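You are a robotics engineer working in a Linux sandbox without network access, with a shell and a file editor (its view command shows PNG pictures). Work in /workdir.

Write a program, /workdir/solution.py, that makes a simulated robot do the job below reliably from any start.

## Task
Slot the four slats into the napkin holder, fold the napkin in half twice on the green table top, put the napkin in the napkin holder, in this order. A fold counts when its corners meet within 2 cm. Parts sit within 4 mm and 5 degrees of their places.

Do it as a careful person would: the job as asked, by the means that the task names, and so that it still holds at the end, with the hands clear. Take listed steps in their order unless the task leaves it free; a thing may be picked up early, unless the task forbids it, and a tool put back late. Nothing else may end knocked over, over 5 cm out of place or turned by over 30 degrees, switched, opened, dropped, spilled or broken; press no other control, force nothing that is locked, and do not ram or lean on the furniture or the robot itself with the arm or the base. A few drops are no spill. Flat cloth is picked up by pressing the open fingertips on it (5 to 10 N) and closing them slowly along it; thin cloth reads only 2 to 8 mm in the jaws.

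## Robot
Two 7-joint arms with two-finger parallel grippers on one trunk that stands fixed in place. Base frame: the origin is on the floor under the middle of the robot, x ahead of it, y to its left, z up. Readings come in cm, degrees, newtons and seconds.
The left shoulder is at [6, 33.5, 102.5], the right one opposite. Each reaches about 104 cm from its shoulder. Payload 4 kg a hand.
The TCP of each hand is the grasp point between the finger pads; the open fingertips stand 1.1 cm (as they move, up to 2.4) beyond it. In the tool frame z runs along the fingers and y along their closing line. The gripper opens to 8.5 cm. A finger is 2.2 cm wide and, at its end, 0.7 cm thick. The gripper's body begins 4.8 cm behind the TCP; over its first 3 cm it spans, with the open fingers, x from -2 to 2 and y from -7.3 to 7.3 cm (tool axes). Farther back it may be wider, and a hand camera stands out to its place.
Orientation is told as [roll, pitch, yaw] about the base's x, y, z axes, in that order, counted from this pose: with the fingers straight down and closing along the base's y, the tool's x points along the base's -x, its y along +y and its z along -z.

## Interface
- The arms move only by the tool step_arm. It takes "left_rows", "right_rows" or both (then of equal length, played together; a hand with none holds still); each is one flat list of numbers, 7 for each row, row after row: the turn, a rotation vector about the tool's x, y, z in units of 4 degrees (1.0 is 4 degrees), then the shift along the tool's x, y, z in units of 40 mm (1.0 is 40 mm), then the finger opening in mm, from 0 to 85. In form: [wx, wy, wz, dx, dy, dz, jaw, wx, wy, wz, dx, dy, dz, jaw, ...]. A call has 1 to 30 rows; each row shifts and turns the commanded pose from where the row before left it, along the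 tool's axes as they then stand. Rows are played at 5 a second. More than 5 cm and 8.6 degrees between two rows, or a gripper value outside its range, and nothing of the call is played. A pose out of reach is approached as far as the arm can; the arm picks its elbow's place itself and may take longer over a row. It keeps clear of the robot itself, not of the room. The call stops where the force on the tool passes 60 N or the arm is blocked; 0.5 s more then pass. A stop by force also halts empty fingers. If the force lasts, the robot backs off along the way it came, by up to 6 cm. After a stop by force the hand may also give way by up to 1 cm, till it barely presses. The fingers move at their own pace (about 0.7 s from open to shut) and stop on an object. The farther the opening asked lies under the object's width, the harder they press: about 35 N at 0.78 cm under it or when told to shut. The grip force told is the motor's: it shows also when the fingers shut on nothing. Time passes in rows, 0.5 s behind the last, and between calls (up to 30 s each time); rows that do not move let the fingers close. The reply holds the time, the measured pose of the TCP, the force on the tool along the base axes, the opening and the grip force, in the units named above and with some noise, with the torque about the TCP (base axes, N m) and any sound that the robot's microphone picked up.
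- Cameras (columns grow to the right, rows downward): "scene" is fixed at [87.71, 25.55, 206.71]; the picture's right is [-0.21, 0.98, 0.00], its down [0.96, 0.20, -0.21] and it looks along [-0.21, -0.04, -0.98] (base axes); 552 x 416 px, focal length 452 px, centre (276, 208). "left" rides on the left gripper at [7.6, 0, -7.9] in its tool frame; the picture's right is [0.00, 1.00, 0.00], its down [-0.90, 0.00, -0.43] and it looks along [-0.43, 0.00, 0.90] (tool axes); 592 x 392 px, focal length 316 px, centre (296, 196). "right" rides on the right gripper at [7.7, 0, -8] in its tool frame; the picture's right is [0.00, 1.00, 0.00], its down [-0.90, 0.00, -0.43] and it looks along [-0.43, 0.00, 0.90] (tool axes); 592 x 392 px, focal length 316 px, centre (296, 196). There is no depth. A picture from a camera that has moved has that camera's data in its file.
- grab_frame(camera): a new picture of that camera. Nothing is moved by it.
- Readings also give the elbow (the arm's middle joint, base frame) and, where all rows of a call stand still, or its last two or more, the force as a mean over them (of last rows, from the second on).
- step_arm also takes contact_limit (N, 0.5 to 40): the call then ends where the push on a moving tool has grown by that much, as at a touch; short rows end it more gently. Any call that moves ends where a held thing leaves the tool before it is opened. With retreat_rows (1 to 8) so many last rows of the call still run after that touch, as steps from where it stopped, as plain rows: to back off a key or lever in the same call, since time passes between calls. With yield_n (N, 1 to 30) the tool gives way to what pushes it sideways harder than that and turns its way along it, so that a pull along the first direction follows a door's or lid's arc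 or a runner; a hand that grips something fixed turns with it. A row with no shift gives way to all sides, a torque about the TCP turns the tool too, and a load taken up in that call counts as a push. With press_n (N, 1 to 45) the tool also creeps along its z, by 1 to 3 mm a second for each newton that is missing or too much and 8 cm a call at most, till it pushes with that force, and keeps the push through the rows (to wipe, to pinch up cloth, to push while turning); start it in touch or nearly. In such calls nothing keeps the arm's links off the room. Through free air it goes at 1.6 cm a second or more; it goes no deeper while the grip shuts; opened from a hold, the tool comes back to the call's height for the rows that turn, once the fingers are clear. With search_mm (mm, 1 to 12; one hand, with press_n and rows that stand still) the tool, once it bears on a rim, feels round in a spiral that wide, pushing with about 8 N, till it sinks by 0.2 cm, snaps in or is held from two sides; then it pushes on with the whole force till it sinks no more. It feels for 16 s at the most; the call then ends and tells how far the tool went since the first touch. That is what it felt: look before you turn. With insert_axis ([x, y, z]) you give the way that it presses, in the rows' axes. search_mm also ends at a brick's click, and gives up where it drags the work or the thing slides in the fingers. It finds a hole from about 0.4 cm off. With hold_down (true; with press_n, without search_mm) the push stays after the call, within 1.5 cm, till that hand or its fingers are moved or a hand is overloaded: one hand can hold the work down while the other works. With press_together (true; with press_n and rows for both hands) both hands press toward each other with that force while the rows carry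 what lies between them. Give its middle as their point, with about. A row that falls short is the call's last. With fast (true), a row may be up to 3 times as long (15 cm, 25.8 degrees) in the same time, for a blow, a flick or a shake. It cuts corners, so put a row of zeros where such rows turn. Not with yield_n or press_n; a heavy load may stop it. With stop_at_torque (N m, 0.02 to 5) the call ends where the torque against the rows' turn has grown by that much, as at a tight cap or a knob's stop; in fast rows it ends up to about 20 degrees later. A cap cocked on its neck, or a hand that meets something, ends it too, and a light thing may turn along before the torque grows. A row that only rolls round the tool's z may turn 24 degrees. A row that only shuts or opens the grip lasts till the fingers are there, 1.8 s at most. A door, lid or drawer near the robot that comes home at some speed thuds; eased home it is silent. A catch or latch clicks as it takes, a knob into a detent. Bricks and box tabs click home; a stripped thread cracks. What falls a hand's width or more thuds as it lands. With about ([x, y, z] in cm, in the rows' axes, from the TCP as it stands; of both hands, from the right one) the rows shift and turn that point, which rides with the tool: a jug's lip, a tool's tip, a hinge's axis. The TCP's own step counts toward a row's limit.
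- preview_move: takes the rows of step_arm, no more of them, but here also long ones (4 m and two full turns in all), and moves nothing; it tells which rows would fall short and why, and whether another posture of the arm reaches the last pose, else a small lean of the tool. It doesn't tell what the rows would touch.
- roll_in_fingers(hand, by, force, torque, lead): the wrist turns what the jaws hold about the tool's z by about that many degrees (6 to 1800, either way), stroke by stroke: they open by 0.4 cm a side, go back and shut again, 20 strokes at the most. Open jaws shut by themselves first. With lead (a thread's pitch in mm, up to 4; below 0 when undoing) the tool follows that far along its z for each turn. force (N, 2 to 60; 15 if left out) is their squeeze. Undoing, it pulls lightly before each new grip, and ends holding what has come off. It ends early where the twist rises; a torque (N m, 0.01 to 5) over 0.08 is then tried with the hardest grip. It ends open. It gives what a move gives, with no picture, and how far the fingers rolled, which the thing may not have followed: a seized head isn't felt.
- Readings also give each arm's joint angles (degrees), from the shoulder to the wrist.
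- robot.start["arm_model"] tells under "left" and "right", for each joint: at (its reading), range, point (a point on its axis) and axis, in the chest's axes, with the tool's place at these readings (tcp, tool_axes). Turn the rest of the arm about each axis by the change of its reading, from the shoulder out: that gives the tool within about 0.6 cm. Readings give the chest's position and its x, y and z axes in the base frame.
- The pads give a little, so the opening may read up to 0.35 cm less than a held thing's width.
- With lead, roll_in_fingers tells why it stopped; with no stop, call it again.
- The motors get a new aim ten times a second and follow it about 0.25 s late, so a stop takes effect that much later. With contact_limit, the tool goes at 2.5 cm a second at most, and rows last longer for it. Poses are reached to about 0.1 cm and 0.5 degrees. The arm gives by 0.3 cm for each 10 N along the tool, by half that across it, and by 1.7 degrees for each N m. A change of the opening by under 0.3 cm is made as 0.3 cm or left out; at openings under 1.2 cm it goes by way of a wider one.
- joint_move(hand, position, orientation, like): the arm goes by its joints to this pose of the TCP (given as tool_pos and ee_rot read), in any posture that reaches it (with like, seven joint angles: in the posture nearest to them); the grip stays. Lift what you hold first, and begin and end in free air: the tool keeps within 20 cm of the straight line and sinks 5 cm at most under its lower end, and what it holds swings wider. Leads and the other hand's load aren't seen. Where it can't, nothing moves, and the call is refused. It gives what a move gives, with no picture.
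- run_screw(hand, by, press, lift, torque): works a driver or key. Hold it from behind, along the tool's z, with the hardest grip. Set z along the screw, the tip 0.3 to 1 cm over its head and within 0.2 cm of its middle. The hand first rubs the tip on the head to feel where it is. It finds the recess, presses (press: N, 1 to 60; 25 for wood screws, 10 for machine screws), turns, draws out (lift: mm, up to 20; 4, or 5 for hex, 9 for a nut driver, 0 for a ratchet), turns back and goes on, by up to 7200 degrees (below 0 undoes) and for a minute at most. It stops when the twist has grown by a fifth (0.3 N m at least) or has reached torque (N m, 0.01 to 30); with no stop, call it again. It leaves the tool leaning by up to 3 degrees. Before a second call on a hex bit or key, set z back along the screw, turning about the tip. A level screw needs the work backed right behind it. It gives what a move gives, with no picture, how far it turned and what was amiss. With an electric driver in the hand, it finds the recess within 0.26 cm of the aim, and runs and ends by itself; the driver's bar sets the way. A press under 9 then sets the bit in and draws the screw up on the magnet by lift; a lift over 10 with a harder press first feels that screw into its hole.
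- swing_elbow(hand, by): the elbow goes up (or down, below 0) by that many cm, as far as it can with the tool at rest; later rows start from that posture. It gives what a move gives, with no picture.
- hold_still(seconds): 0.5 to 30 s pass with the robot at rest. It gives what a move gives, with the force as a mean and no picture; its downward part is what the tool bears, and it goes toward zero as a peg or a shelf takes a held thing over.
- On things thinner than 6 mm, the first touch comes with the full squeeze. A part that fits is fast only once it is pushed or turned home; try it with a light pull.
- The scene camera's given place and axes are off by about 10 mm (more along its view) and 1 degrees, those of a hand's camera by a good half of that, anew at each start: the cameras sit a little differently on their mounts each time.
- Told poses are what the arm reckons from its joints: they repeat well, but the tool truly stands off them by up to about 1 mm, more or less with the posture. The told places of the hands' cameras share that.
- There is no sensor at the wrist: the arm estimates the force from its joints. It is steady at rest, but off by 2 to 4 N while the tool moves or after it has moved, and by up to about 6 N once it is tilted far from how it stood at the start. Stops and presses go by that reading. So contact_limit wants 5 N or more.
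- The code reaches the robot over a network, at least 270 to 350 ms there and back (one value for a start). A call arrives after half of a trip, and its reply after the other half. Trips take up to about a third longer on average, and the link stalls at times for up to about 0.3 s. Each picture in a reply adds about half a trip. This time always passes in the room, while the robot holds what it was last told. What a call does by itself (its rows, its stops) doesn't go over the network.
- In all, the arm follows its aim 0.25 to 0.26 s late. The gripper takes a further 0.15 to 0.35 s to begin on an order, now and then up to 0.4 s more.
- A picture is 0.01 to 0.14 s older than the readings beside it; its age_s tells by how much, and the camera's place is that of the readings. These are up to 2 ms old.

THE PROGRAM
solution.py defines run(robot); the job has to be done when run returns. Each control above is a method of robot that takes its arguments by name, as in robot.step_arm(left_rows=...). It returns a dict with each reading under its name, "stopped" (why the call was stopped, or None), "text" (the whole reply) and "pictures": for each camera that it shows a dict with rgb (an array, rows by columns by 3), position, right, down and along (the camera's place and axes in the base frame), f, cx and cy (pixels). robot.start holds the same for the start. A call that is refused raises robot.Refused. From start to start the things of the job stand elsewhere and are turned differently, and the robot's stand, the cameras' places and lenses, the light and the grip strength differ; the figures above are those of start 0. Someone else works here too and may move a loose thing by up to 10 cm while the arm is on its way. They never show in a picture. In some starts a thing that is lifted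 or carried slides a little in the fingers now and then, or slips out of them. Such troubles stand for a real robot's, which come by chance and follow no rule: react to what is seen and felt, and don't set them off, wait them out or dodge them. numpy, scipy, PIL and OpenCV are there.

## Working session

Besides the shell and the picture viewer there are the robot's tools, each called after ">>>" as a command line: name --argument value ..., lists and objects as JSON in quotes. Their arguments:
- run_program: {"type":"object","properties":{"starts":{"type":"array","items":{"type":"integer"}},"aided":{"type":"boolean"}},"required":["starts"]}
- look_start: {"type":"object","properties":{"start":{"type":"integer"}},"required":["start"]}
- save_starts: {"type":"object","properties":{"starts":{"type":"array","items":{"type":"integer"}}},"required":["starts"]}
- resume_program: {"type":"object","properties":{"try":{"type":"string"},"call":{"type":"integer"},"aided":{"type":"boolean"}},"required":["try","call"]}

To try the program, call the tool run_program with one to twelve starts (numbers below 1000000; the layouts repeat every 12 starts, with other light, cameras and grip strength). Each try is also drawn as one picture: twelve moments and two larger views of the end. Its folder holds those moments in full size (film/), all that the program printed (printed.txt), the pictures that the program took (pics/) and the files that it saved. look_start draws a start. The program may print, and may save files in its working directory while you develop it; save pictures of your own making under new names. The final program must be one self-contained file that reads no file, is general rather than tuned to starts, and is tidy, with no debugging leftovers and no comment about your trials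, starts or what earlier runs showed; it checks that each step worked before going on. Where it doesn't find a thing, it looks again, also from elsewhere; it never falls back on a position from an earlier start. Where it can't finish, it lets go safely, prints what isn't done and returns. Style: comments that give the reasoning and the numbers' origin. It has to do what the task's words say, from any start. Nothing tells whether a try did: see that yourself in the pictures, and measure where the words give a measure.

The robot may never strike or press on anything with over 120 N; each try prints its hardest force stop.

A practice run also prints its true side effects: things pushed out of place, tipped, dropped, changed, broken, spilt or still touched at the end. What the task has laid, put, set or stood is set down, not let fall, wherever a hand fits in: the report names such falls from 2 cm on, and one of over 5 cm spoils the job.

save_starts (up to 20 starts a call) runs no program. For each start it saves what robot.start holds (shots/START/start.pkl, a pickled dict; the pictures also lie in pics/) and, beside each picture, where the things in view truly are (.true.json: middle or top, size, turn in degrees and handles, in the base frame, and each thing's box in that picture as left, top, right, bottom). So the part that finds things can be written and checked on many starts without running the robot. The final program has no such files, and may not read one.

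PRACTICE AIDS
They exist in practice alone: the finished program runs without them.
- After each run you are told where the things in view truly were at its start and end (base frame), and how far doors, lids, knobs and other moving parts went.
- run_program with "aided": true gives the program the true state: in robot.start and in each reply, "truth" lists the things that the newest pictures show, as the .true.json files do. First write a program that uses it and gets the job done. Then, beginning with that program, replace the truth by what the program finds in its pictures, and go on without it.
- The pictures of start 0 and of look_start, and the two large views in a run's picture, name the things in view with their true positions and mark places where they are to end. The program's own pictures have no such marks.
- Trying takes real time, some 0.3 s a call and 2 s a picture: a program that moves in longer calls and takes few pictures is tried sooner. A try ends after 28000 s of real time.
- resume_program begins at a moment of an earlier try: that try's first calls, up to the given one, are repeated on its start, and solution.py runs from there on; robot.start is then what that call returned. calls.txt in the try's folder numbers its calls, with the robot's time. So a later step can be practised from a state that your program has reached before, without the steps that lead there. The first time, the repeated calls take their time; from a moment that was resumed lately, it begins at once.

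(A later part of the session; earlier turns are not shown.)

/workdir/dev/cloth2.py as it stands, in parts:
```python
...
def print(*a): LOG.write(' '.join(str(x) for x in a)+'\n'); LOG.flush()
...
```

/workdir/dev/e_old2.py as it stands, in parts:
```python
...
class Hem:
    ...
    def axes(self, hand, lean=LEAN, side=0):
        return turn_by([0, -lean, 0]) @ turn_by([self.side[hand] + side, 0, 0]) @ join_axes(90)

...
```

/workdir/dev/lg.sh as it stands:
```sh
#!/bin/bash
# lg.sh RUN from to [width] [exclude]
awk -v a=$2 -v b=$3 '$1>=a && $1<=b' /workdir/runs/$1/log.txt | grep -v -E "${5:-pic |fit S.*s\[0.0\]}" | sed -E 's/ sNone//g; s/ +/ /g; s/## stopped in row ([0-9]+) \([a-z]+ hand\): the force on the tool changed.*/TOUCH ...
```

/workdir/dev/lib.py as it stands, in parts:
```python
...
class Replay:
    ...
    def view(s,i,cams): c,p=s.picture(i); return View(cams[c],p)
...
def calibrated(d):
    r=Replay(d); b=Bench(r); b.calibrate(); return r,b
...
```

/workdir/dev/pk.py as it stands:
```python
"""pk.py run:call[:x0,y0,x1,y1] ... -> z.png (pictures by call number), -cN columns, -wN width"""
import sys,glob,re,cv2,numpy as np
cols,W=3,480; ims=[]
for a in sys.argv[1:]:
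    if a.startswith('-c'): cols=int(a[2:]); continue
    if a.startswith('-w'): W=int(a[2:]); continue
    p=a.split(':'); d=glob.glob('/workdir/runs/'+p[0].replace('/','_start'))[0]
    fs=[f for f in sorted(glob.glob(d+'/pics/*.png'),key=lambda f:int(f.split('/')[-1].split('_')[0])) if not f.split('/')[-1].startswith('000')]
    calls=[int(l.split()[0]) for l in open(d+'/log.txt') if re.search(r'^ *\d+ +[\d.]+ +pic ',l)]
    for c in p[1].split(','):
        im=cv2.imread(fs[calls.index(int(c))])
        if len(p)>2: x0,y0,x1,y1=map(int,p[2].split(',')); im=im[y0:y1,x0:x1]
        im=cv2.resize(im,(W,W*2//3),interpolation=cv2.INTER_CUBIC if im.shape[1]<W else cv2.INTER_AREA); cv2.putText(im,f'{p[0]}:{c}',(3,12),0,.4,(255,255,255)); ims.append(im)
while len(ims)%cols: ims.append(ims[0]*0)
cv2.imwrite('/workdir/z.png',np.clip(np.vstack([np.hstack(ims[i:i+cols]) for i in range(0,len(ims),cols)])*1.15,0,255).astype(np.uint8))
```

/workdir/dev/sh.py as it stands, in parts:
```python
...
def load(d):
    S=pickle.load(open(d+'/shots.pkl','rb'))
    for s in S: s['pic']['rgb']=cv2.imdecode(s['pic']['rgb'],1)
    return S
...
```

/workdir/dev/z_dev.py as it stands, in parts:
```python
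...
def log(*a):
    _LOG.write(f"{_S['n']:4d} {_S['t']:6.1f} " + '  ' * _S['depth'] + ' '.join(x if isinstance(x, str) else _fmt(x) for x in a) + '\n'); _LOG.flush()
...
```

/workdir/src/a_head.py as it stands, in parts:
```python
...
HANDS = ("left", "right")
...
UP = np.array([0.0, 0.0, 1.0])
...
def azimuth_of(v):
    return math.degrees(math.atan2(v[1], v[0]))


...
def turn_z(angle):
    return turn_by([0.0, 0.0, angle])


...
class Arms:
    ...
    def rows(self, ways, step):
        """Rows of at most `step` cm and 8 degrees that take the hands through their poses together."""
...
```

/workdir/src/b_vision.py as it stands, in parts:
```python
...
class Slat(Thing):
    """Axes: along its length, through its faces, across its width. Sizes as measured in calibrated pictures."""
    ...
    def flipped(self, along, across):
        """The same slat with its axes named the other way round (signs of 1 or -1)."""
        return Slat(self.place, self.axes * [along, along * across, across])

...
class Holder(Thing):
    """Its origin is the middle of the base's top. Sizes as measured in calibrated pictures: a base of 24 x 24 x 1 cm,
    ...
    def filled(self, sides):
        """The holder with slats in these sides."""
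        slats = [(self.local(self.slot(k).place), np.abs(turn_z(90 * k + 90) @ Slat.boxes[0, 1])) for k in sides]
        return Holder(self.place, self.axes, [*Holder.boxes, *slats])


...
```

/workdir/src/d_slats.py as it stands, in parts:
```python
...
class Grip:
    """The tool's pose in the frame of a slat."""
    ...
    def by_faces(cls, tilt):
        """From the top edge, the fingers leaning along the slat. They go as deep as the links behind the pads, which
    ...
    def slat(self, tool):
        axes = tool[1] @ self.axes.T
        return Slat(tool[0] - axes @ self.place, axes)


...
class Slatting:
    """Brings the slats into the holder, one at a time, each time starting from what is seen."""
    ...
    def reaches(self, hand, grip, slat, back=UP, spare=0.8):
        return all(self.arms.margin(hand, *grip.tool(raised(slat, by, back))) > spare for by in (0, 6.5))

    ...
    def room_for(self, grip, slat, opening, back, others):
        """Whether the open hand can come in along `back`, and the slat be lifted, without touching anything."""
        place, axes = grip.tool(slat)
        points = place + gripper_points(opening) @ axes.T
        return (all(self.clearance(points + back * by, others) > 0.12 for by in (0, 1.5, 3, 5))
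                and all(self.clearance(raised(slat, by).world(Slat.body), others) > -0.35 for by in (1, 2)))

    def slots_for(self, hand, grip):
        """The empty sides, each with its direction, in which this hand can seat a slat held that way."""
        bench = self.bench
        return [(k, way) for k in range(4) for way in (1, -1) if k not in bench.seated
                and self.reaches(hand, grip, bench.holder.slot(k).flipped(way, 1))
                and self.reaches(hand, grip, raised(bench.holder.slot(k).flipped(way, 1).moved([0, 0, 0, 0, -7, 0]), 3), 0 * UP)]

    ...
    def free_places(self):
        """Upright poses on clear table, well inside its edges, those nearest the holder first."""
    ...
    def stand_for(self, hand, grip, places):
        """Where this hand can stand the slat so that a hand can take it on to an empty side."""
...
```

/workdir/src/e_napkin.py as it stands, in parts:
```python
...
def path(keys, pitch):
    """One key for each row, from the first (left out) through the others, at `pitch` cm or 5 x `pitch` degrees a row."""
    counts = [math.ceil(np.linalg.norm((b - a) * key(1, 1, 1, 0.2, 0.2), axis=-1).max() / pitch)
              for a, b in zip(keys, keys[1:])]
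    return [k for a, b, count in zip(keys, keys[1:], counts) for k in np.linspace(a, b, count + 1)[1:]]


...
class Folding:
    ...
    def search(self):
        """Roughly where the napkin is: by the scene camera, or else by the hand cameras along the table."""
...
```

```bash
cd /workdir; cat > dev/fo.py <<'E'
"""fold_over trace: fo.py runglob"""
import sys,glob,re,json,numpy as np
f=lambda a:'('+','.join('%.1f'%x for x in a)+')'
for d in sorted(glob.glob(f'/workdir/runs/{sys.argv[1]}')):
    L=open(d+'/log.txt').read().split('\n')
    idx=[i for i,l in enumerate(L) if '> fold_over' in l]
    if not idx: continue
    L=L[idx[-1]:]; c=[i for i,l in enumerate(L) if ' corner ' in l]
    if not c: continue
    s=max(i for i,l in enumerate(L[:c[0]]) if '< survey' in l)
    out=[]; w=None; calls=[]
    for l in L[s-1:]:
        m=re.search(r'N(\[\[.*?\]\]) top([\d.]+)',l)
        if m and 'pic left' in l:
            N=np.array(json.loads(m[1])); B,T=N[[0,3]].mean(0),N[[1,2]].mean(0); calls.append(l.split()[0])
            out.append(f"B{f(B[:2])} T{f(T)}"); top=m[2]
        m=re.search(r' mv .* w([\d.]+) .* w([\d.]+) ',l)
        if m and float(m[1])<1.5 and w is None: w=f"w{m[1]},{m[2]}"
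        if len(out)==4: break
    print(d[-2:],w,' | '.join(out),'gap',f(T-B),'max%.1f'%max(np.linalg.norm(a-b) for a in N for b in N),top,','.join(calls))
E
python dev/fo.py '029*'
python - <<'E'
import glob,re,json,numpy as np
for d in sorted(glob.glob('/workdir/runs/029*')):
    on=False; out=[]
    for l in open(d+'/log.txt'):
        m=re.search(r'N(\[\[.*?\]\]) top',l)
        if m: N=np.array(json.loads(m[1]))
        if '> to_rim' in l: on=True; prev=O
        if re.search('> (arrange|search|fold|put_away)| corner ',l): on=False
        if '< survey' in l:
            O=np.array(json.loads(re.search(r' c(\[\[.*?\]\])',l)[1])); S=json.loads(re.search(r' s(\[.*?\])',l)[1])
            if on:
                near=N[N[:,0]<52]; un=49.8-np.hypot(49.8-near[:,0],np.minimum(0,near[:,2]-74.1))
                out.append(f"raw {O[0,0]},{O[1,0]} L{S[0]-PS[0]:+.1f} true {un[np.argsort(-near[:,1].round(-1))].round(1).tolist()}")
            else: PS=S
    if out: print(d[-2:],' | '.join(out))
E
```

```text
25 w0.22,0.18 B(80.2,28.6) T(48.1,28.3,73.8) | B(65.9,29.9) T(60.0,28.1,83.2) | B(66.8,29.5) T(64.0,30.1,77.2) | B(66.8,29.5) T(66.8,29.9,74.2) gap (0.0,0.5,0.2) max0.7 77.2 238,246,250,256
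27 w0.21,0.71 B(80.2,28.7) T(48.1,28.5,73.8) | B(66.1,28.8) T(60.0,28.4,83.4) | B(66.2,28.7) T(63.8,28.9,77.3) | B(66.0,28.5) T(66.1,28.5,74.3) gap (0.1,-0.0,0.1) max0.5 76.7 238,246,250,256
28 w0.2,0.24 B(80.0,29.3) T(47.9,28.7,73.8) | B(66.7,30.6) T(60.0,28.4,82.9) | B(67.7,30.3) T(64.3,31.1,77.2) | B(67.7,29.9) T(67.0,29.8,74.3) gap (-0.7,-0.2,0.2) max1.5 76.5 260,268,272,278
29 w0.2,0.2 B(80.2,29.0) T(48.1,28.3,73.8) | B(66.0,29.9) T(60.0,28.1,83.2) | B(66.7,29.6) T(64.0,30.4,77.2) | B(66.3,29.7) T(66.7,30.6,74.2) gap (0.4,0.9,0.2) max1.3 77.0 251,259,263,269
30 w0.24,0.24 B(80.1,28.7) T(48.0,28.1,73.8) | B(66.8,29.5) T(60.2,27.7,83.2) | B(67.0,29.4) T(64.3,29.8,77.2) | B(67.0,29.2) T(67.3,29.2,74.3) gap (0.3,0.0,0.1) max0.8 77.7 282,290,294,300
32 w0.22,0.4 B(80.1,29.0) T(47.9,28.6,73.8) | B(66.0,28.1) T(60.0,28.0,83.6) | B(65.1,28.1) T(63.9,28.1,77.5) | B(64.8,28.0) T(66.5,27.2,74.2) gap (1.7,-0.8,0.0) max2.3 77.6 208,216,220,226
33 w0.2,0.29 B(79.8,29.4) T(47.6,28.8,73.7) | B(64.9,30.0) T(60.0,28.2,84.2) | B(65.3,29.9) T(62.7,29.7,78.2) | B(65.2,29.9) T(64.8,29.7,74.3) gap (-0.4,-0.2,0.2) max0.7 76.7 406,414,418,424
34 w0.24,0.8 B(79.4,29.8) T(47.3,28.5,73.2) | B(64.2,30.4) T(60.0,28.0,83.6) | B(64.2,30.4) T(61.8,30.4,77.5) | B(64.2,30.0) T(66.3,29.9,74.6) gap (2.1,-0.1,0.5) max2.5 77.0 250,258,262,268
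25 raw 48.1,48.1 L+0.0 true [47.8, 48.0] | raw 47.8,48.1 L-0.3 true [48.5, 47.7] | raw 47.0,47.3 L+0.1 true [47.2, 47.2, 47.4, 47.5]
27 raw 48.4,48.3 L-0.1 true [48.3, 48.0] | raw 48.1,47.6 L-0.1 true [48.3, 47.9] | raw 47.0,47.5 L-0.3 true [47.4, 47.3, 47.6, 47.5]
28 raw 48.3,48.5 L+0.0 true [48.0, 48.5] | raw 48.1,47.9 L+0.1 true [48.9, 48.1] | raw 47.7,47.9 L-0.3 true [48.2, 47.4] | raw 47.4,47.9 L-0.5 true [48.2, 47.4] | raw 46.7,47.4 L+0.0 true [47.3, 48.0, 48.3, 47.8]
29 raw 48.2,48.2 L-0.1 true [47.9, 48.1] | raw 47.8,48.0 L-0.3 true [48.3, 47.7] | raw 47.4,47.9 L-0.7 true [47.7, 47.2] | raw 47.5,48.0 L-0.7 true [47.7, 47.2] | raw 47.8,48.2 L+0.0 true [48.3, 47.8] | raw 47.6,47.7 L-0.1 true [48.0, 47.5, 47.7, 48.2]
30 raw 48.2,48.0 L-0.1 true [47.9, 47.9] | raw 48.0,47.8 L-0.2 true [48.0, 47.8] | raw 47.5,47.6 L-0.4 true [47.3, 47.2] | raw 47.5,47.6 L-0.4 true [47.3, 47.2] | raw 47.9,47.9 L+0.1 true [48.0, 47.8] | raw 47.6,47.6 L+0.7 true [47.8, 47.2, 47.7, 47.8]
32 raw 48.2,48.4 L+0.0 true [48.0, 48.5] | raw 47.8,47.9 L+0.0 true [48.0, 47.7] | raw 46.8,47.3 L+0.0 true [49.1, 47.2, 47.7, 49.2]
33 raw 48.3,48.4 L-0.6 true [47.9, 48.2] | raw 48.1,48.2 L-0.3 true [48.7, 48.0] | raw 47.4,48.0 L-0.5 true [48.0, 47.4] | raw 47.5,48.0 L-0.6 true [47.9, 47.3] | raw 46.9,47.4 L+0.0 true [47.3, 47.7, 47.8, 47.6]
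34 raw 48.6,48.6 L+0.0 true [48.0, 47.9] | raw 47.9,47.9 L+0.0 true [48.2, 47.8] | raw 47.3,47.8 L-0.2 true [47.3, 47.0] | raw 47.5,47.1 L-0.2 true [49.4, 47.2, 47.3, 49.6]
```

```bash
cd /workdir; python dev/pk.py -c4 -w400 029/34:258,262,263,268 029/32:216,220,221,226 029/27:246,250,251,256; dev/lg.sh 029_start34 251 268 230 | grep -E 'mv|corner' 
```

```text
 251 549.9 mv 23 l[45.22,30.22,85.61][83,31,-26] F[1.3,2.4,-1.0] w8.04 j[-39,-10,-22] r[45.21,10.76,85.4][93,33,11] F[1.9,0.4,-0.7] w8.04 j[41,14,-4]
 253 552.9 mv 8 l[51.45,26.1,75.33][82,31,-26] F[0.5,2.6,-0.6] w8.04 j[-30,-29,-23] r[51.66,14.62,75.15][93,33,11] F[0.8,0.8,-0.3] w8.04 j[40,9,-5]
 254 556.8 mv 15 l[48.78,26.62,76.78][83,31,-26] F[1.5,3.2,0.2] w0.24 j[-29,-30,-24] r[48.85,14.4,76.79][93,33,11] F[2.0,-0.1,-0.3] w0.8 j[40,8,-7]
 255 563.6 mv 30 l[57.37,26.58,86.33][90,0,-25] F[-0.2,1.4,0.2] w0.24 j[-19,55,-73] r[57.34,14.45,86.34][90,0,10] F[0.8,0.1,-1.1] w0.28 j[10,70,45]
 256 565.5 mv 4 l[60.09,26.73,83.72][90,0,-25] F[0.5,0.9,-0.2] w0.24 j[-19,54,-73] r[60.04,14.47,83.62][90,0,10] F[-0.4,-0.7,-0.8] w0.28 j[10,72,48]
 258 566.9 corner left [66.4, 28.48, 74.04] [64.39, 30.78, 74.04]
 260 568.8 corner right [66.42, 12.75, 74.04] [65.37, 14.55, 74.04]
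 261 572.0 mv 9 l[61.85,29.24,77.6][90,0,-25] F[0.3,0.8,1.4] w0.24 j[-19,52,-69] r[62.08,16.66,77.75][90,0,10] F[-0.5,1.8,1.9] w0.32 j[10,72,49]
 264 577.3 mv 13 l[57.78,29.13,84.65][90,0,-25] F[1.9,2.2,0.9] w4.4 j[-20,55,-70] r[57.77,16.6,84.42][90,0,10] F[-0.4,0.1,-1.9] w4.4 j[10,72,45]
 265 582.1 mv 19 r[39.35,-55.6,99.37][-50,0,0] F[-0.5,0.8,-0.9] w8.48 j[-6,67,-8]
 266 585.0 mv 9 l[54.57,11.07,111.59][91,5,24] F[0.0,2.5,-0.6] w8.53 j[20,107,-121]
```

View /workdir/z.png

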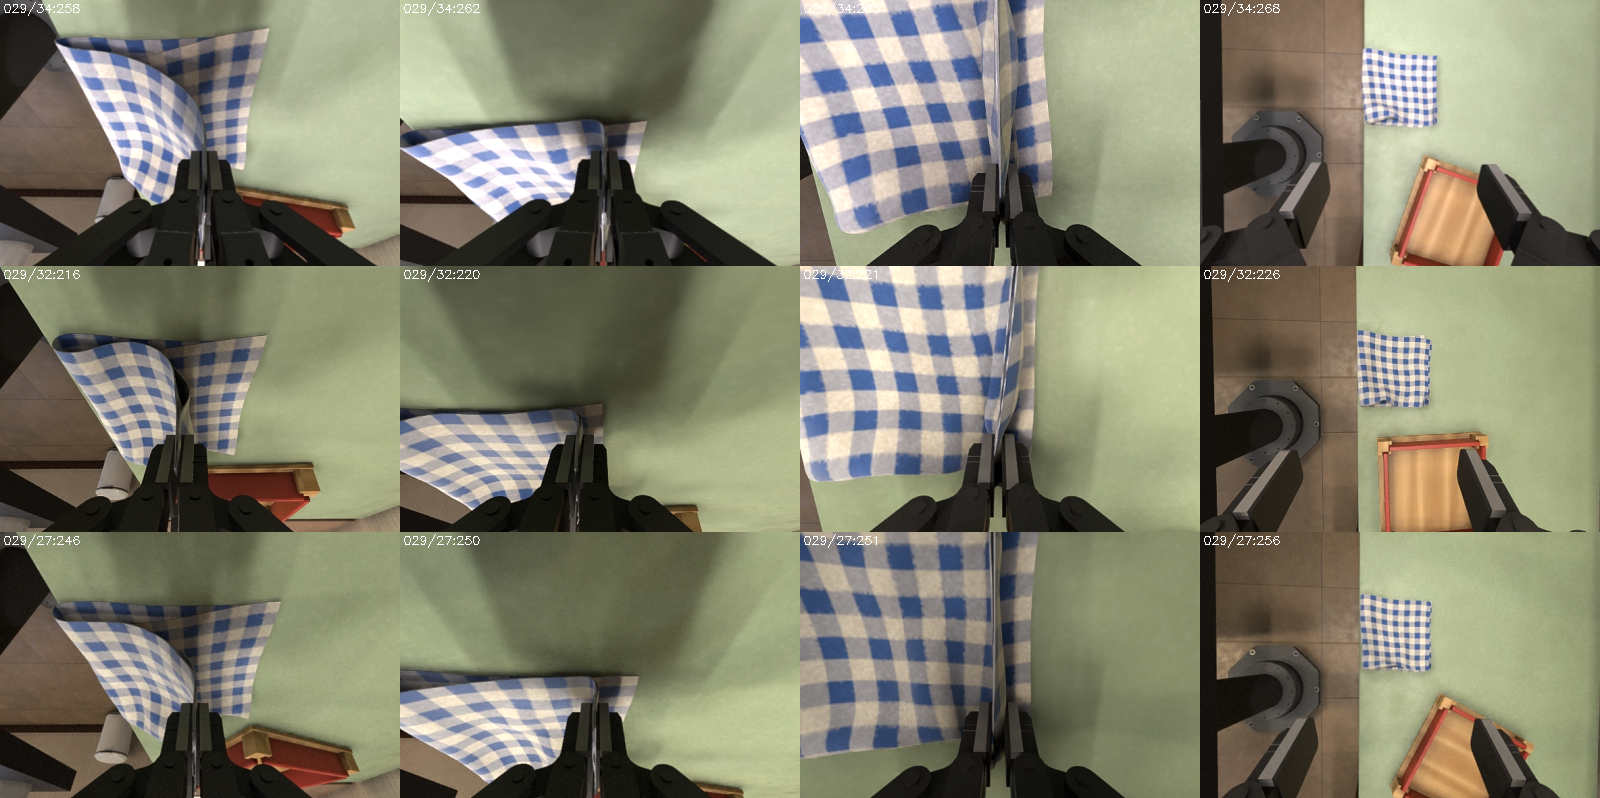

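```bash
cd /workdir; grep -n -i -B1 -A3 -E 'opening ?/ ?2|w ?/ ?2' dev/e1[2-6].py dev/e_old.py | grep -v '^--' | cut -c1-210 | head -60; ls runs | sed 's/_.*//' | uniq -c | tail -14 | tr '\n' ' '
```

```text
dev/e12.py-4-    pp={h:b.pose(h) for h in HANDS}
dev/e12.py:5:    b.follow({h:[(pp[h][0]-u*w/2,pp[h][1],w) for w in list(np.arange(1.3,W,.55))+[W,W]] for h in HANDS},press_n=F); show(b,'spread')
dev/e12.py-6-    pp={h:b.pose(h) for h in HANDS}
dev/e12.py-7-    b.follow({h:[(pp[h][0]+UP*2,pp[h][1]),(pp[h][0]-pp[h][1][:,2]*12,pp[h][1],5)] for h in HANDS},2)
dev/e12.py-8-def take(b,G,H,W,least):
dev/e12.py-42-    "pin: where the inner pad's face stands; u inward"
dev/e12.py:43:    R=join_axes([head,*(u[:2]*lean)]); g=pin-u*W/2; g[2]=74.0
dev/e12.py-44-    go(b,{h:[(*tip_pose(g+UP*8,R,W),W),(*tip_pose(g+UP*2,R,W),W)]},3)
dev/e12.py-45-    b.follow({h:[(*tip_pose(g+UP*.3,R,W),W)]},1)
dev/e12.py-46-    b.grip([h],*[W]*5,press_n=F); show(b,'pressed',[h]); p,R=b.pose(h)
dev/e13.py-5-    pp={h:b.pose(h) for h in HANDS}
dev/e13.py:6:    b.follow({h:[(pp[h][0]-u*w/2,pp[h][1],w) for w in list(np.arange(1.3,W,.55))+[W,W]] for h in HANDS},press_n=F); show(b,'spread')
dev/e13.py-7-    away(b)
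dev/e13.py-8-def away(b):
dev/e13.py-9-    pp={h:b.pose(h) for h in HANDS}
dev/e13.py-11-def sweep(b,pins,u,H,W,F,tilt=None,still=True):
dev/e13.py:12:    G={h:np.array([*(pins[h]-u*W/2)[:2],74.0]) for h in pins}
dev/e13.py-13-    R={h:upright(b,h,G[h],H[h],W) if not tilt or h not in tilt else aim(H[h],tilt[h]) for h in G}
dev/e13.py-14-    go(b,{h:[(*tip_pose(G[h]+UP*3,R[h],W),W)] for h in G},3)
dev/e13.py-15-    b.follow({h:[(*tip_pose(G[h]+UP*.3,R[h],W),W)] for h in G},1)
dev/e13.py-24-    pp={h:b.pose(h) for h in HANDS}
dev/e13.py:25:    b.follow({h:[(pp[h][0]+out*w/2,pp[h][1],w) for w in (1.3,2.2,3.1,4,5,5)] for h in HANDS})
dev/e13.py-26-    nap(b,tag+'open','left'); grab(b,'right')
dev/e13.py-27-    pp={h:b.pose(h) for h in HANDS}
dev/e13.py-28-    b.follow({h:[(pp[h][0]+UP*.7,pp[h][1]),(pp[h][0]+UP*.7+out*4.5*wipe,pp[h][1])] for h in HANDS},1)
dev/e15.py-9-    P={h:np.array([RIM-.2,ys[h],74.5])-lead(R[h]) for h in ys}
dev/e15.py:10:    def low(h,dx,dz,w): return at(P[h]+[dx,0,dz]+upward(R[h])*w/2,R[h],w)
dev/e15.py-11-    go(b,{h:[low(h,-5,3,6.5),low(h,-4.0,-3.0,6.5),low(h,-1.2,-2.9,6.5)] for h in ys},2.5)
dev/e15.py-12-    b.follow({h:[low(h,-1.2*k,-2.9*k,6.5*k) for k in np.linspace(1,0,10)[1:]]+[low(h,0,0,0)]*3 for h in ys}); show(b,'closed',ys)
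dev/e15.py-13-    nap(b,tag,list(ys)[0]); return P
dev/e15.py-21-def sweep(b,h,pin,u,head,W,F):
dev/e15.py:22:    g=np.array([*(pin-u*W/2)[:2],74.0]); R=upright(b,h,g,head,W)
dev/e15.py-23-    go(b,{h:[(*tip_pose(g+UP*8,R,W),W),(*tip_pose(g+UP*2,R,W),W)]},3)
dev/e15.py-24-    b.follow({h:[(*tip_pose(g+UP*.3,R,W),W)]},1)
dev/e15.py-25-    b.grip([h],*[W]*5,press_n=F); p,R=b.pose(h)
dev/e15.py-90-    p,Rl=b.pose('left')
dev/e15.py:91:    b.follow({'left':[(p-Y*w/2,Rl,w) for w in (1.3,2.2,3.1,4,4.6,4.6)]+[(p-Y*2.3+UP*3,Rl),(p+Y*4+UP*12,Rl)]})
dev/e15.py-92-    slide_off(b,['right']); C=nap(b,'f2','right'); grab(b,'left')
dev/e15.py-93-    if mock: C=np.array([B[0]]*4)
dev/e15.py-94-    if np.ptp(C[:,:2],axis=0).max()>4: return
dev/e_old.py-128-            axes = hem.axes(hand)
dev/e_old.py:129:            return self.tips(hem.middle + hem.BITE + hem.offset[hand] + [x, 0, z] + axes[:, 1] * opening / 2, axes, opening)
dev/e_old.py-130-
dev/e_old.py-131-        bench.go({h: [self.tips(hem.middle + hem.offset[h] + [-4, 4 * SIDE[h], 10], hem.axes(h), 8.0)] for h in HANDS})
dev/e_old.py-132-        self.check_unmoved()
dev/e_old.py-182-            place, turned = arms.pose(hand)
dev/e_old.py:183:            ways[hand] = [(place + turned[:, 1] * opening / 2 - self.rim.axes[:, 0] * back + UP * up, turned, opening)
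dev/e_old.py-184-                          for opening, back, up in [(1.6, 0, 0)] * 4 + [(2.6, 1, 0), (3.6, 2, 0), (4.6, 3, 0), (5, 4, 0), (5, 6, 1), (5, 5, 9)]]
dev/e_old.py-185-        bench.go(ways)
dev/e_old.py-186-        self.survey(np.array([landing + 8, lane, 0]))
      8 015       6 017       1 018       3 019       4 020       2 021       3 022       5 023       4 024       4 025       4 026       4 027       6 028      12 029 
```

```bash
cd /workdir; for s in 26 35 31; do echo "== $s"; grep -E '> (handle|take|stand|seat|turn_up|shift|set_down)|!!|< find_slats' runs/029_start$s/log.txt | grep -v -E '> (take|handle)' | sed -E 's/ +/ /g; s/ sNone//g; s/ s\[[^]]*\]//g; s/cpu.*//; s/G\[[^]]*\]//' | cut -c1-135 | sed -n '1,200p' | awk 'NR>6' | head -22; done
```

```text
== 26
 133 271.0 < find_slats [S[72.1, 52.76, 76.46] y-122.7 p-0.0 r-0.0] 
 134 271.0 > shift S[72.1, 52.76, 76.46] y-122.7 p-0.0 r-0.0 [H[67.59, -7.37, 75.02] y-1.28]
 154 317.0 < find_slats [S[73.64, 52.89, 76.47] y-122.5 p-0.0 r-0.0] 
 155 317.0 > shift S[73.64, 52.89, 76.47] y-122.5 p-0.0 r-0.0 [H[67.72, -7.41, 75.02] y-1.27]
 174 363.8 < find_slats [S[75.07, 53.15, 76.43] y-122.0 p0.0 r-0.0] 
 175 363.8 > shift S[75.07, 53.15, 76.43] y-122.0 p0.0 r-0.0 [H[67.75, -7.45, 75.02] y-1.28]
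 194 408.4 < find_slats [S[76.65, 53.14, 76.42] y-121.2 p-0.0 r-0.0] 
 195 408.4 > shift S[76.65, 53.14, 76.42] y-121.2 p-0.0 r-0.0 [H[67.73, -7.41, 75.02] y-1.24]
 214 452.3 < find_slats [S[78.24, 53.25, 76.45] y-121.1 p0.0 r0.0] 
 215 452.3 > shift S[78.24, 53.25, 76.45] y-121.1 p0.0 r0.0 [H[67.72, -7.44, 75.02] y-1.28]
 234 496.2 < find_slats [S[79.68, 52.97, 76.47] y-120.5 p0.0 r-0.0] 
 235 496.2 > shift S[79.68, 52.97, 76.47] y-120.5 p0.0 r-0.0 [H[67.71, -7.44, 75.02] y-1.23]
 254 539.9 < find_slats [S[81.16, 52.71, 76.48] y-120.2 p0.0 r0.0] 
 255 539.9 > shift S[81.16, 52.71, 76.48] y-120.2 p0.0 r0.0 [H[67.72, -7.45, 75.02] y-1.24]
 274 583.1 < find_slats [S[81.42, 52.89, 76.47] y-119.9 p0.0 r-0.0] 
 275 583.1 > shift S[81.42, 52.89, 76.47] y-119.9 p0.0 r-0.0 [H[67.72, -7.43, 75.02] y-1.25]
 294 627.7 < find_slats [S[83.49, 53.05, 76.45] y-119.6 p0.0 r-0.0] 
 295 627.7 > shift S[83.49, 53.05, 76.45] y-119.6 p0.0 r-0.0 [H[67.72, -7.43, 75.02] y-1.26]
 315 673.1 < find_slats [S[85.16, 53.06, 76.47] y-118.1 p0.0 r0.0] 
 316 673.1 > shift S[85.16, 53.06, 76.47] y-118.1 p0.0 r0.0 [H[67.73, -7.45, 75.02] y-1.28]
 335 716.4 < find_slats [S[86.74, 52.97, 76.44] y-117.1 p0.0 r-0.0] 
 336 716.4 > shift S[86.74, 52.97, 76.44] y-117.1 p0.0 r-0.0 [H[67.74, -7.44, 75.02] y-1.27]
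== 35
 156 341.4 < find_slats [S[69.45, 58.21, 76.41] y-88.0 p0.2 r-0.0, S[65.96, 58.07, 76.49] y-87.9 p-0.2 r180.0] 
 164 360.6 > seat left [0.0, 26.2, 0.0] 1 -1
 186 404.7 < find_slats [S[69.42, 58.19, 76.46] y-88.0 p0.1 r0.0] 
 187 404.7 > shift S[69.42, 58.19, 76.46] y-88.0 p0.1 r0.0 [H[69.59, -6.2, 75.05] y-4.97]
 207 453.3 < find_slats [S[69.52, 58.18, 76.42] y-88.1 p0.0 r180.0] 
 208 453.3 > shift S[69.52, 58.18, 76.42] y-88.1 p0.0 r-0.0 [H[69.6, -6.3, 75.05] y-5.00]
 228 501.6 < find_slats [S[69.51, 58.16, 76.43] y-88.0 p-0.0 r-0.0] 
 229 501.6 > shift S[69.51, 58.16, 76.43] y-88.0 p-0.0 r-0.0 [H[69.61, -6.29, 75.05] y-5.00]
 249 549.4 < find_slats [S[69.6, 58.18, 76.48] y-87.9 p0.1 r0.0] 
 250 549.4 > shift S[69.6, 58.18, 76.48] y-87.9 p0.1 r0.0 [H[69.63, -6.29, 75.05] y-5.00]
 270 597.8 < find_slats [S[69.61, 58.09, 76.45] y-88.0 p0.0 r180.0] 
 271 597.8 > shift S[69.61, 58.09, 76.45] y-88.0 p0.0 r-0.0 [H[69.63, -6.29, 75.05] y-5.00]
 291 646.3 < find_slats [S[69.76, 58.06, 76.4] y-87.9 p0.0 r-0.0] 
 292 646.3 > shift S[69.76, 58.06, 76.4] y-87.9 p0.0 r-0.0 [H[69.62, -6.31, 75.05] y-5.01]
 312 696.0 < find_slats [S[69.75, 58.08, 76.43] y-88.1 p0.0 r-0.0] 
 313 696.0 > shift S[69.75, 58.08, 76.43] y-88.1 p0.0 r-0.0 [H[69.65, -6.26, 75.05] y-5.01]
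 333 745.2 < find_slats [S[69.81, 58.08, 76.44] y-88.1 p-0.0 r-180.0] 
 334 745.2 > shift S[69.81, 58.08, 76.44] y-88.1 p-0.0 r0.0 [H[69.62, -6.31, 75.05] y-4.98]
 354 796.6 < find_slats [S[69.86, 58.08, 76.47] y-88.1 p0.1 r180.0] 
 355 796.6 > shift S[69.86, 58.08, 76.47] y-88.1 p0.1 r-0.0 [H[69.63, -6.32, 75.05] y-4.97]
 375 845.7 < find_slats [S[69.87, 58.03, 76.4] y-88.1 p0.1 r-0.0] 
 376 845.7 > shift S[69.87, 58.03, 76.4] y-88.1 p0.1 r-0.0 [H[69.62, -6.29, 75.05] y-5.01]
== 31
 109 248.7 > seat left [0.0, 30.3, 0.0] 2 1
 112 254.8 !! Mishap the holder is no longer where it was [run:837, next_slat:864, handle:933, seat:1028]
 113 256.5 > set_down left
 114 256.5 > stand left [0.0, 30.3, 0.0] S[62.08, 13.4, 75.97] y-120.0 p0.0 r0.0
 137 311.1 < find_slats [S[62.18, 13.57, 75.85] y-119.9 p-0.6 r-0.0] 
 145 331.3 > seat left [0.0, 29.9, 0.0] 2 1
 167 373.2 < find_slats [S[70.14, 53.74, 76.37] y-97.2 p-0.3 r-180.0, S[73.57, 53.31, 76.33] y82.7 p0.1 r-0.0] 
 174 386.6 > seat left [0.0, 29.9, 0.0] 3 1
 196 433.2 < find_slats [S[73.53, 53.33, 76.36] y82.8 p0.2 r-0.0] 
 197 433.2 > shift S[73.53, 53.33, 76.36] y82.8 p0.2 r-0.0 [H[74.93, -11.4, 74.97] y-18.55]
 217 483.6 < find_slats [S[73.54, 53.27, 76.33] y82.7 p0.2 r-0.0] 
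 218 483.6 > shift S[73.54, 53.27, 76.33] y82.7 p0.2 r-0.0 [H[74.88, -11.49, 74.97] y-18.51]
 238 533.9 < find_slats [S[73.76, 53.22, 76.36] y82.6 p0.2 r0.0] 
 239 533.9 > shift S[73.76, 53.22, 76.36] y82.6 p0.2 r0.0 [H[74.87, -11.5, 74.97] y-18.52]
 259 582.5 < find_slats [S[73.82, 53.06, 76.38] y82.6 p0.2 r-0.0] 
 260 582.5 > shift S[73.82, 53.06, 76.38] y82.6 p0.2 r-0.0 [H[74.87, -11.53, 74.97] y-18.52]
 280 631.8 < find_slats [S[73.94, 53.07, 76.39] y82.6 p0.2 r0.0] 
 281 631.8 > shift S[73.94, 53.07, 76.39] y82.6 p0.2 r0.0 [H[74.89, -11.49, 74.97] y-18.51]
 301 680.9 < find_slats [S[73.98, 53.17, 76.36] y82.7 p0.2 r-0.0] 
 302 680.9 > shift S[73.98, 53.17, 76.36] y82.7 p0.2 r-0.0 [H[74.88, -11.48, 74.97] y-18.52]
 322 729.6 < find_slats [S[74.12, 53.26, 76.4] y82.8 p0.3 r-0.0] 
 323 729.6 > shift S[74.12, 53.26, 76.4] y82.8 p0.3 r-0.0 [H[74.89, -11.5, 74.97] y-18.50]
```

```bash
cd /workdir; cat > /tmp/t.py <<'E'
import sys; sys.path.insert(0,'/workdir/dev')
from lib import *
for d,i,sl,hp,hy,seated in (('029_start26',134,([72.1,52.76,76.46],-122.7),[67.59,-7.37,75.02],-1.28,[1,2,3]),('029_start35',187,([69.42,58.19,76.46],-88),[69.59,-6.2,75.05],-4.97,[1,2,3]),('029_start31',197,([73.53,53.33,76.36],82.8),[74.93,-11.4,74.97],-18.55,[1,2,3])):
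    r,b=calibrated(d); b.holder=Holder(hp,turn_z(hy)).filled(seated); b.seated=seated
    v=r.view(i,b.cameras); b.look=lambda c:v
    S=Slatting(b); slat=Slat(sl[0],turn_z(sl[1])); places=list(S.free_places()); print(d,len(places),'places',[ (p.place[:2].round().tolist(),round(azimuth_of(p.axes[:,0]))) for p in places[:8]])
    for h in HANDS:
        print(h,'slots',[(t,S.slots_for(h,Grip.by_faces(t))) for t in (10,20,30,40,50)])
    for way in (1,-1):
        print('src',way,[t for t in sorted(S.TILTS) if S.reaches('left',Grip.by_faces(t),slat.flipped(way,1))], [t for t in sorted(S.TILTS) if S.room_for(Grip.by_faces(t),slat.flipped(way,1),2.0,UP,[b.holder])])
    print('stand',[t for t in sorted(S.TILTS) if S.stand_for('left',Grip.by_faces(t),places)])
E
python /tmp/t.py
```

```text
029_start26 116 places [([66.0, 13.0], 0), ([66.0, 13.0], 180), ([70.0, 13.0], 0), ([70.0, 13.0], 180), ([74.0, 13.0], 0), ([74.0, 13.0], 180), ([90.0, -7.0], 90), ([90.0, -7.0], -90)]
left slots [(10, []), (20, []), (30, []), (40, []), (50, [])]
right slots [(10, []), (20, []), (30, []), (40, [(0, 1)]), (50, [(0, 1)])]
src 1 [8, 10] [8, 10, 12, 14, 16, 18, 20, 22, 24, 26, 28, 30, 32, 34, 36, 38, 40, 42, 44, 46, 48, 50, 52]
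src -1 [8, 10, 12, 14, 16, 18, 20, 22, 24, 26, 28, 30, 32, 34, 36, 38, 40, 42, 44, 46, 48, 50, 52] [8, 10, 12, 14, 16, 18, 20, 22, 24, 26, 28, 30, 32, 34, 36, 38, 40, 42, 44, 46, 48, 50, 52]
stand []
029_start35 82 places [([90.0, -6.0], 90), ([90.0, -6.0], -90), ([90.0, -2.0], 90), ([90.0, -2.0], -90), ([90.0, -10.0], 90), ([90.0, -10.0], -90), ([78.0, 14.0], 0), ([78.0, 14.0], 180)]
left slots [(10, []), (20, []), (30, []), (40, []), (50, [])]
right slots [(10, []), (20, []), (30, []), (40, []), (50, [(0, 1)])]
src 1 [8, 10, 12, 14, 16, 18, 20] [8, 10, 12, 14, 16, 18, 20, 22, 24, 26, 28, 30, 32, 34, 36, 38, 40, 42, 44, 46, 48, 50, 52]
src -1 [8, 10, 12, 14, 16, 18, 20, 22, 24, 26, 28, 30, 32, 34, 36, 38, 40, 42, 44, 46, 48, 50, 52] [8, 10, 12, 14, 16, 18, 20, 22, 24, 26, 28, 30, 32, 34, 36, 38, 40, 42, 44, 46, 48, 50, 52]
stand []
029_start31 74 places [([82.0, 9.0], 150), ([82.0, 9.0], -30), ([90.0, 5.0], 150), ([90.0, 5.0], -30), ([86.0, 9.0], 0), ([86.0, 9.0], 150), ([86.0, 9.0], 180), ([86.0, 9.0], -30)]
left slots [(10, []), (20, []), (30, []), (40, []), (50, [])]
right slots [(10, []), (20, []), (30, []), (40, [(0, 1)]), (50, [(0, 1)])]
src 1 [8, 10, 12, 14, 16, 18, 20, 22, 24, 26, 28, 30, 32, 34, 36, 38, 40, 42, 44, 46, 48, 50, 52] [8, 10, 12, 14, 16, 18, 20, 22, 24, 26, 28, 30, 32, 34, 36, 38, 40, 42, 44, 46, 48, 50, 52]
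src -1 [8] [8, 10, 12, 14, 16, 18, 20, 22, 24, 26, 28, 30, 32, 34, 36, 38, 40, 42, 44, 46, 48, 50, 52]
stand []
```

```bash
cd /workdir; python - <<'E'
import glob,pickle,numpy as np
for d in sorted(glob.glob('runs/*')):
    try: f=open(d+'/rec.pkl','rb')
    except: continue
    last={}; n=0; out=[]
    while True:
        try: name,k,r=pickle.load(f)
        except Exception: break
        for t in r.get('truth') or []:
            if t['name'] in('napkin holder','slotted block') and 'centre' in t:
                p=np.array(t['centre']); 
                if t['name'] in last and np.linalg.norm(p-last[t['name']][0])>3: out.append((n,t['name'][:4],last[t['name']][0].tolist(),last[t['name']][1],p.tolist(),t['yaw']))
                last[t['name']]=p,t['yaw']
        n+=1
    if out: print(d,out[:2])
E
grep -l "has been moved" runs/*/log.txt; ls runs | head -30 | tr '\n' ' '; dev/lg.sh 029_start24 50 213 150 'pic |fit | mv |loose_spots|inspect|carry|close_on|@@' | head -50
```

```text
002_start0 003_start5 004_start5 005_start5 005_start6 005_start9 006_start3 006_start5 006_start6 006_start9 007_start0 007_start10 007_start11 007_start3 007_start4 007_start5 007_start6 007_start9 008_start2 008_start3 008_start4 008_start5 008_start6 008_start9 009_start0 009_start1 009_start10 009_start11 009_start2 009_start3  53 125.0 < take G[-0.16, -0.0, 2.16][0.0, 31.8, 0.0]
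 53 125.0 > seat left G[-0.16, -0.0, 2.16][0.0, 31.8, 0.0] 0 -1
 55 130.4 > let_go
 71 167.4 > find_slats [view, view, view] [64.52, 16.02, 75.99] 73.99 []
 71 167.4 < find_slats []
 81 190.9 > find_slats [view, view, view] [65.31, 52.83, 75.99] 73.99 []
 81 190.9 < find_slats [S[68.34, 50.72, 76.36] y-126.4 p0.1 r0.0 s[0.5, 0.56, 0.84], S[62.81, 54.78, 76.47] y-126.2 p0.3 r-0.0 s[0.56, 0.52, 0.93], S[
 81 190.9 > handle [S[68.34, 50.72, 76.36] y-126.4 p0.1 r0.0 s[0.5, 0.56, 0.84], S[62.81, 54.78, 76.47] y-126.2 p0.3 r-0.0 s[0.56, 0.52, 0.93], S[65.5
 81 190.9 > take left G[0.2, 0.0, 2.0][0.0, 30.0, 0.0] S[62.81, 54.78, 76.47] y53.8 p-0.3 r0.0 2.00
 88 204.7 < take G[0.21, -0.0, 1.97][0.0, 30.1, 0.0]
 88 204.7 > seat left G[0.21, -0.0, 1.97][0.0, 30.1, 0.0] 0 -1
 96 224.5 < handle left
 110 249.4 > find_slats [view, view, view] [67.25, 15.2, 75.99] 73.99 [S[76.45, -7.16, 76.99] y107.0 p0.0 r0.0]
 110 249.4 < find_slats []
 120 272.7 > find_slats [view, view, view] [66.69, 51.81, 75.99] 73.99 [S[76.45, -7.16, 76.99] y107.0 p0.0 r0.0]
 120 272.7 < find_slats [S[68.34, 50.73, 76.36] y-126.4 p0.1 r-0.0 s[0.52, 0.57, 1.0], S[65.6, 52.75, 76.56] y-126.2 p-0.0 r0.0 s[0.69, 0.5, 0.98]]
 120 272.7 > handle [S[68.34, 50.73, 76.36] y-126.4 p0.1 r-0.0 s[0.52, 0.57, 1.0], S[65.6, 52.75, 76.56] y-126.2 p-0.0 r0.0 s[0.69, 0.5, 0.98]]
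 120 272.7 > take left G[0.2, 0.0, 2.0][0.0, 30.0, 0.0] S[65.6, 52.75, 76.56] y53.8 p0.0 r-0.0 2.00
 127 287.0 < take G[0.24, -0.0, 2.03][0.0, 29.9, 0.0]
 127 287.0 > seat left G[0.24, -0.0, 2.03][0.0, 29.9, 0.0] 1 -1
 135 306.1 < handle left
 149 332.6 > find_slats [view, view, view] [63.58, 16.25, 75.99] 73.99 [S[76.35, -7.15, 76.99] y107.3 p0.0 r0.0, S[63.27, -0.27, 76.99] y-162.7 p0.0 r
 149 332.6 < find_slats []
 159 357.0 > find_slats [view, view, view] [68.02, 50.68, 75.99] 73.99 [S[76.35, -7.15, 76.99] y107.3 p0.0 r0.0, S[63.27, -0.27, 76.99] y-162.7 p0.0 r
 159 357.0 < find_slats [S[68.32, 50.74, 76.37] y-126.3 p0.0 r-0.0 s[0.57, 0.59, 0.99]]
 159 357.0 > handle [S[68.32, 50.74, 76.37] y-126.3 p0.0 r-0.0 s[0.57, 0.59, 0.99]]
 159 357.0 > take left G[0.2, 0.0, 2.0][0.0, 30.0, 0.0] S[68.32, 50.74, 76.37] y53.7 p-0.0 r0.0 2.00
 166 371.3 < take G[0.19, 0.0, 1.99][0.0, 30.2, 0.0]
 166 371.3 > seat left G[0.19, 0.0, 1.99][0.0, 30.2, 0.0] 2 1
 174 391.3 < handle left
 188 416.8 > find_slats [view, view, view] [67.25, 15.2, 75.99] 73.99 [S[76.26, -7.11, 76.99] y107.0 p0.0 r0.0, S[63.22, -0.17, 76.99] y-163.0 p0.0 r0
 188 416.8 < find_slats []
 200 444.8 > find_slats [view, view, view] [63.59, 16.32, 75.99] 73.99 [S[76.26, -7.11, 76.99] y107.0 p0.0 r0.0, S[63.22, -0.17, 76.99] y-163.0 p0.0 r
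 200 444.8 < find_slats []
 211 469.9 > find_slats [view, view, view] [63.59, 16.32, 75.99] 73.99 [S[76.26, -7.11, 76.99] y107.0 p0.0 r0.0, S[63.22, -0.17, 76.99] y-163.0 p0.0 r
 211 469.9 < find_slats []
 213 474.3 !! GiveUp a slat is missing [run:1535, str, run:837, next_slat:868]
 213 474.3 end
```

```bash
cd /workdir; dev/lg.sh 029_start24 53 71 200 'fit |@@' | cut -c1-260| head -14; python dev/pk.py -c3 -w520 029/24:67,69,71,184,186,188 2>&1 | tail -1
```

```text
 53 125.0 mv 4 l[59.96,56.49,85.1][54,19,25] F[-1.9,-1.0,-1.0] w0.88 j[-21,15,-22]
 53 125.0 < take G[-0.16, -0.0, 2.16][0.0, 31.8, 0.0]
 53 125.0 > seat left G[-0.16, -0.0, 2.16][0.0, 31.8, 0.0] 0 -1
 53 125.0 > carry left G[-0.16, -0.0, 2.16][0.0, 31.8, 0.0] S[76.43, -7.38, 82.99] y-73.1 p-0.0 r-0.0
 54 128.5 mv 29 l[67.7,26.73,87.93][-5,15,-1] F[-2.1,-0.7,1.7] w0.0 j[-13,44,9] ## stopped in row 14 (left hand): the held thing left the tool; the commanded pose is now the measured one
 55 130.4 !! Mishap the slat slipped out [handle:933, seat:1020, carry:1011, check_held:996]
 55 130.4 > let_go
 56 133.4 mv 11 l[38.99,55.47,99.69][50,0,0] F[0.6,-1.6,-0.8] w8.52 j[-10,67,-4]
 56 133.4 > inspect_holder None
 57 137.9 mv 14 r[64.39,-7.66,100.52][-54,15,-21] F[-0.6,2.0,-1.5] w8.52 j[-17,84,-71]
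 59 139.3 pic right na[66.6,-10.3,76.1]-163.0/0 si[63.5,17.2,74.6]163.0/88 si[62.8,54.8,76.6]-126.0/0 si[65.5,52.7,76.6]-126.0/0 si[68.3,50.7,76.6]-126.0/0 N[[54.5,32.6,74.1],[49.9,10.5,74.1],[82.2,10
 59 139.3 < inspect_holder view
 60 139.3 pic scene na[66.6,-10.3,76.1]-163.0/0 si[63.5,17.2,74.6]163.0/88 si[62.8,54.8,76.6]-126.0/0 si[65.5,52.7,76.6]-126.0/0 si[68.3,50.7,76.6]-126.0/0 N[[54.5,32.6,74.1],[49.9,10.5,74.1],[82.2,10
 60 139.3 > loose_spots [view, view]
ValueError: 67 is not in list
```

View /workdir/runs/029_start24/film.png

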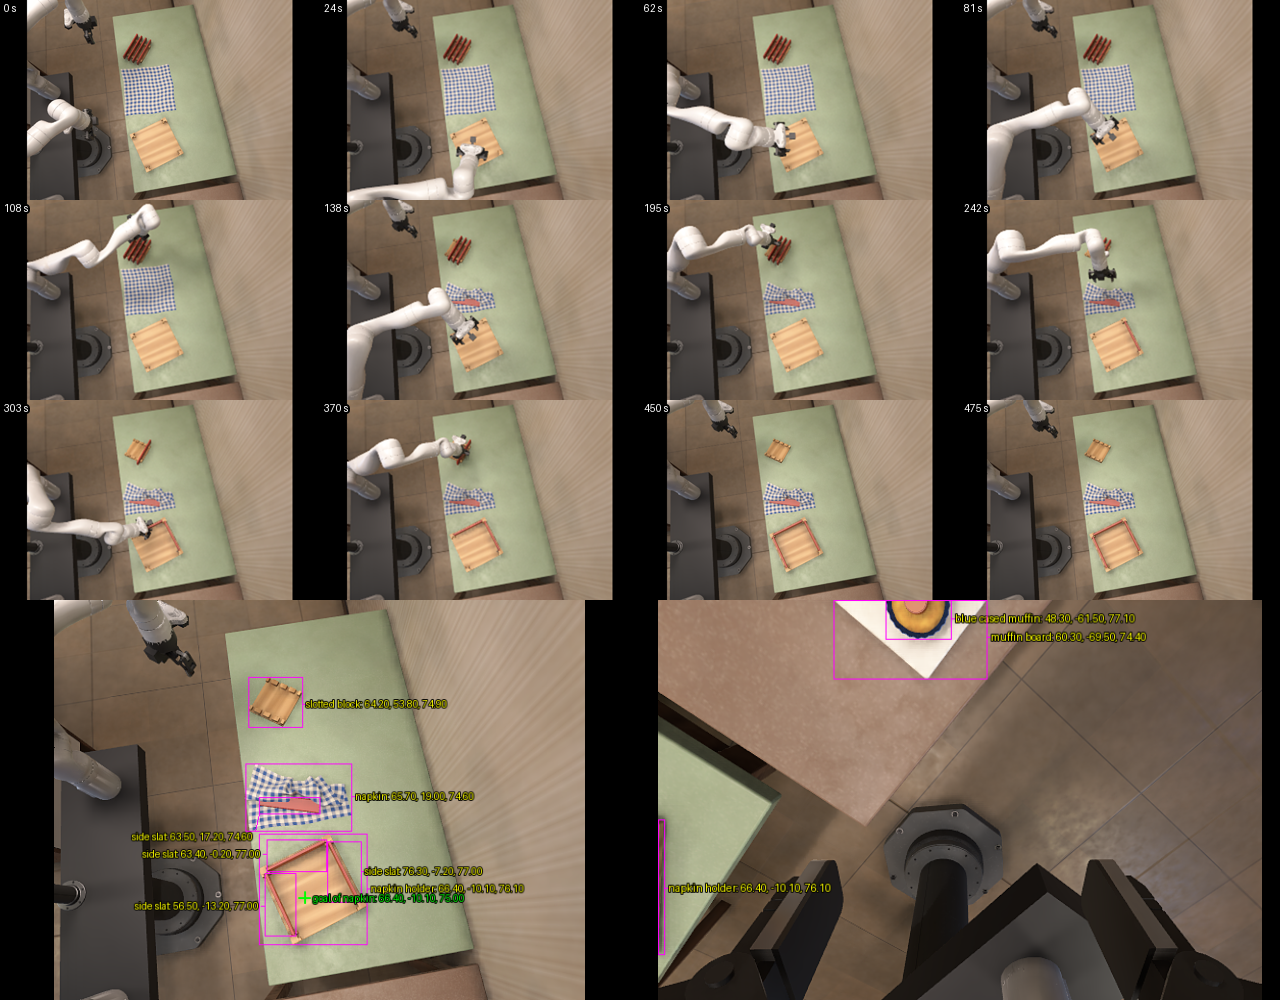

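```bash
cd /workdir; python - <<'E'
import glob,pickle,numpy as np,re
for d in sorted(glob.glob('runs/*')):
    try: f=open(d+'/rec.pkl','rb'); drop='DROP' in open(d+'/log.txt').read()
    except: continue
    R=[]
    while True:
        try: R.append(pickle.load(f))
        except Exception: break
    for n,(name,k,r) in enumerate(R):
        m=re.search(r'row (\d+) \((\w+) hand\): the held thing left',r.get('text','') or '')
        if m and R[n-1][2].get(m[2]+'_width',R[n-2][2].get(m[2]+'_width',0))>0.7 and k[m[2]+'_rows'][7*int(m[1])-1]==0:
            h=m[2]; rows=np.array(k[h+'_rows']).reshape(-1,7); i=int(m[1])
            prev=next(q for _,_,q in R[n-1::-1] if h+'_tool_pos' in q)
            T=next((q['truth'] for a,b,q in R[n+1:] if a=='grab_frame' and b['camera']=='scene' and q.get('truth')),[])
            loose=[(t['centre'],t['yaw'],t['tilt']) for t in T if t['name']=='side slat' and abs(t['centre'][2]-76.6)>.05 and not (abs(t['centre'][2]-77)<.05 and t['tilt']<2)]
            nap=[t.get('open',t.get('lying_open')) for t in T if t['name']=='napkin']
            print(d[5:],n,'row',i,'of',len(rows),'v%.0f'%(np.linalg.norm(rows[i-1,3:6])*20),'from',np.round(prev[h+'_tool_pos']).tolist(),'w',prev[h+'_width'],'F',prev[h+'_gripper_force'],'stop',r[h+'_tool_pos'],round(r[h+'_ee_rot'][2]),'->',loose)
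E
grep -m1 -o "'name': 'napkin'.*" <(python -c "
import pickle;r=pickle.load(open('runs/029_start24/rec.pkl','rb'));print([t for t in r[2]['truth'] if t['name']=='napkin'])") | cut -c1-500
```

```text
019_start24 54 row 28 of 28 v12 from [60.0, 57.0, 85.0] w 0.88 F 41.5 stop [75.57, -5.45, 85.41] 112 -> []
019_start24 96 row 4 of 4 v8 from [68.0, 6.0, 78.0] w 4.0 F 41.6 stop [68.28, 6.47, 83.74] -70 -> []
019_start24 97 row 1 of 22 v4 from [68.0, 6.0, 84.0] w 2.88 F 0.1 stop [68.32, 6.68, 83.8] -72 -> []
020_start24 54 row 13 of 29 v11 from [60.0, 57.0, 85.0] w 0.88 F 41.9 stop [66.95, 29.55, 87.84] 180 -> [([65.1, 34.4, 76.1], -170.0, 0)]
020_start24 129 row 2 of 2 v2 from [72.0, 12.0, 86.0] w 4.0 F 41.5 stop [72.02, 12.41, 85.44] -180 -> [([66.2, 15.1, 74.5], 7.0, 90)]
029_start24 54 row 14 of 29 v11 from [60.0, 56.0, 85.0] w 0.88 F 41.6 stop [67.7, 26.73, 87.93] 175 -> [([63.5, 17.2, 74.6], 163.0, 88)]
029_start31 55 row 16 of 21 v14 from [63.0, 54.0, 85.0] w 0.86 F 39.6 stop [73.63, 13.67, 85.76] 143 -> [([72.1, 19.2, 76.1], -44.0, 0)]
029_start33 144 row 7 of 19 v13 from [68.0, 60.0, 85.0] w 0.88 F 37.0 stop [67.31, 44.1, 85.94] -98 -> [([69.7, 46.2, 75.5], -93.0, 92)]
029_start35 110 row 4 of 4 v8 from [63.0, 58.0, 78.0] w 0.88 F 31.1 stop [62.52, 58.14, 85.08] -88 -> []
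'name': 'napkin', 'centre': [67.0, 25.1, 74.0], 'corners': [[50.0, 10.2, 74.1], [82.2, 8.5, 74.1], [83.2, 40.8, 74.1], [50.9, 42.4, 74.1]], 'top_z': 74.1, 'own_corners': [[50.9, 42.4, 74.1], [50.0, 10.2, 74.1], [82.2, 8.5, 74.1], [83.2, 40.8, 74.1]], 'lies_open': 1.0}]
```

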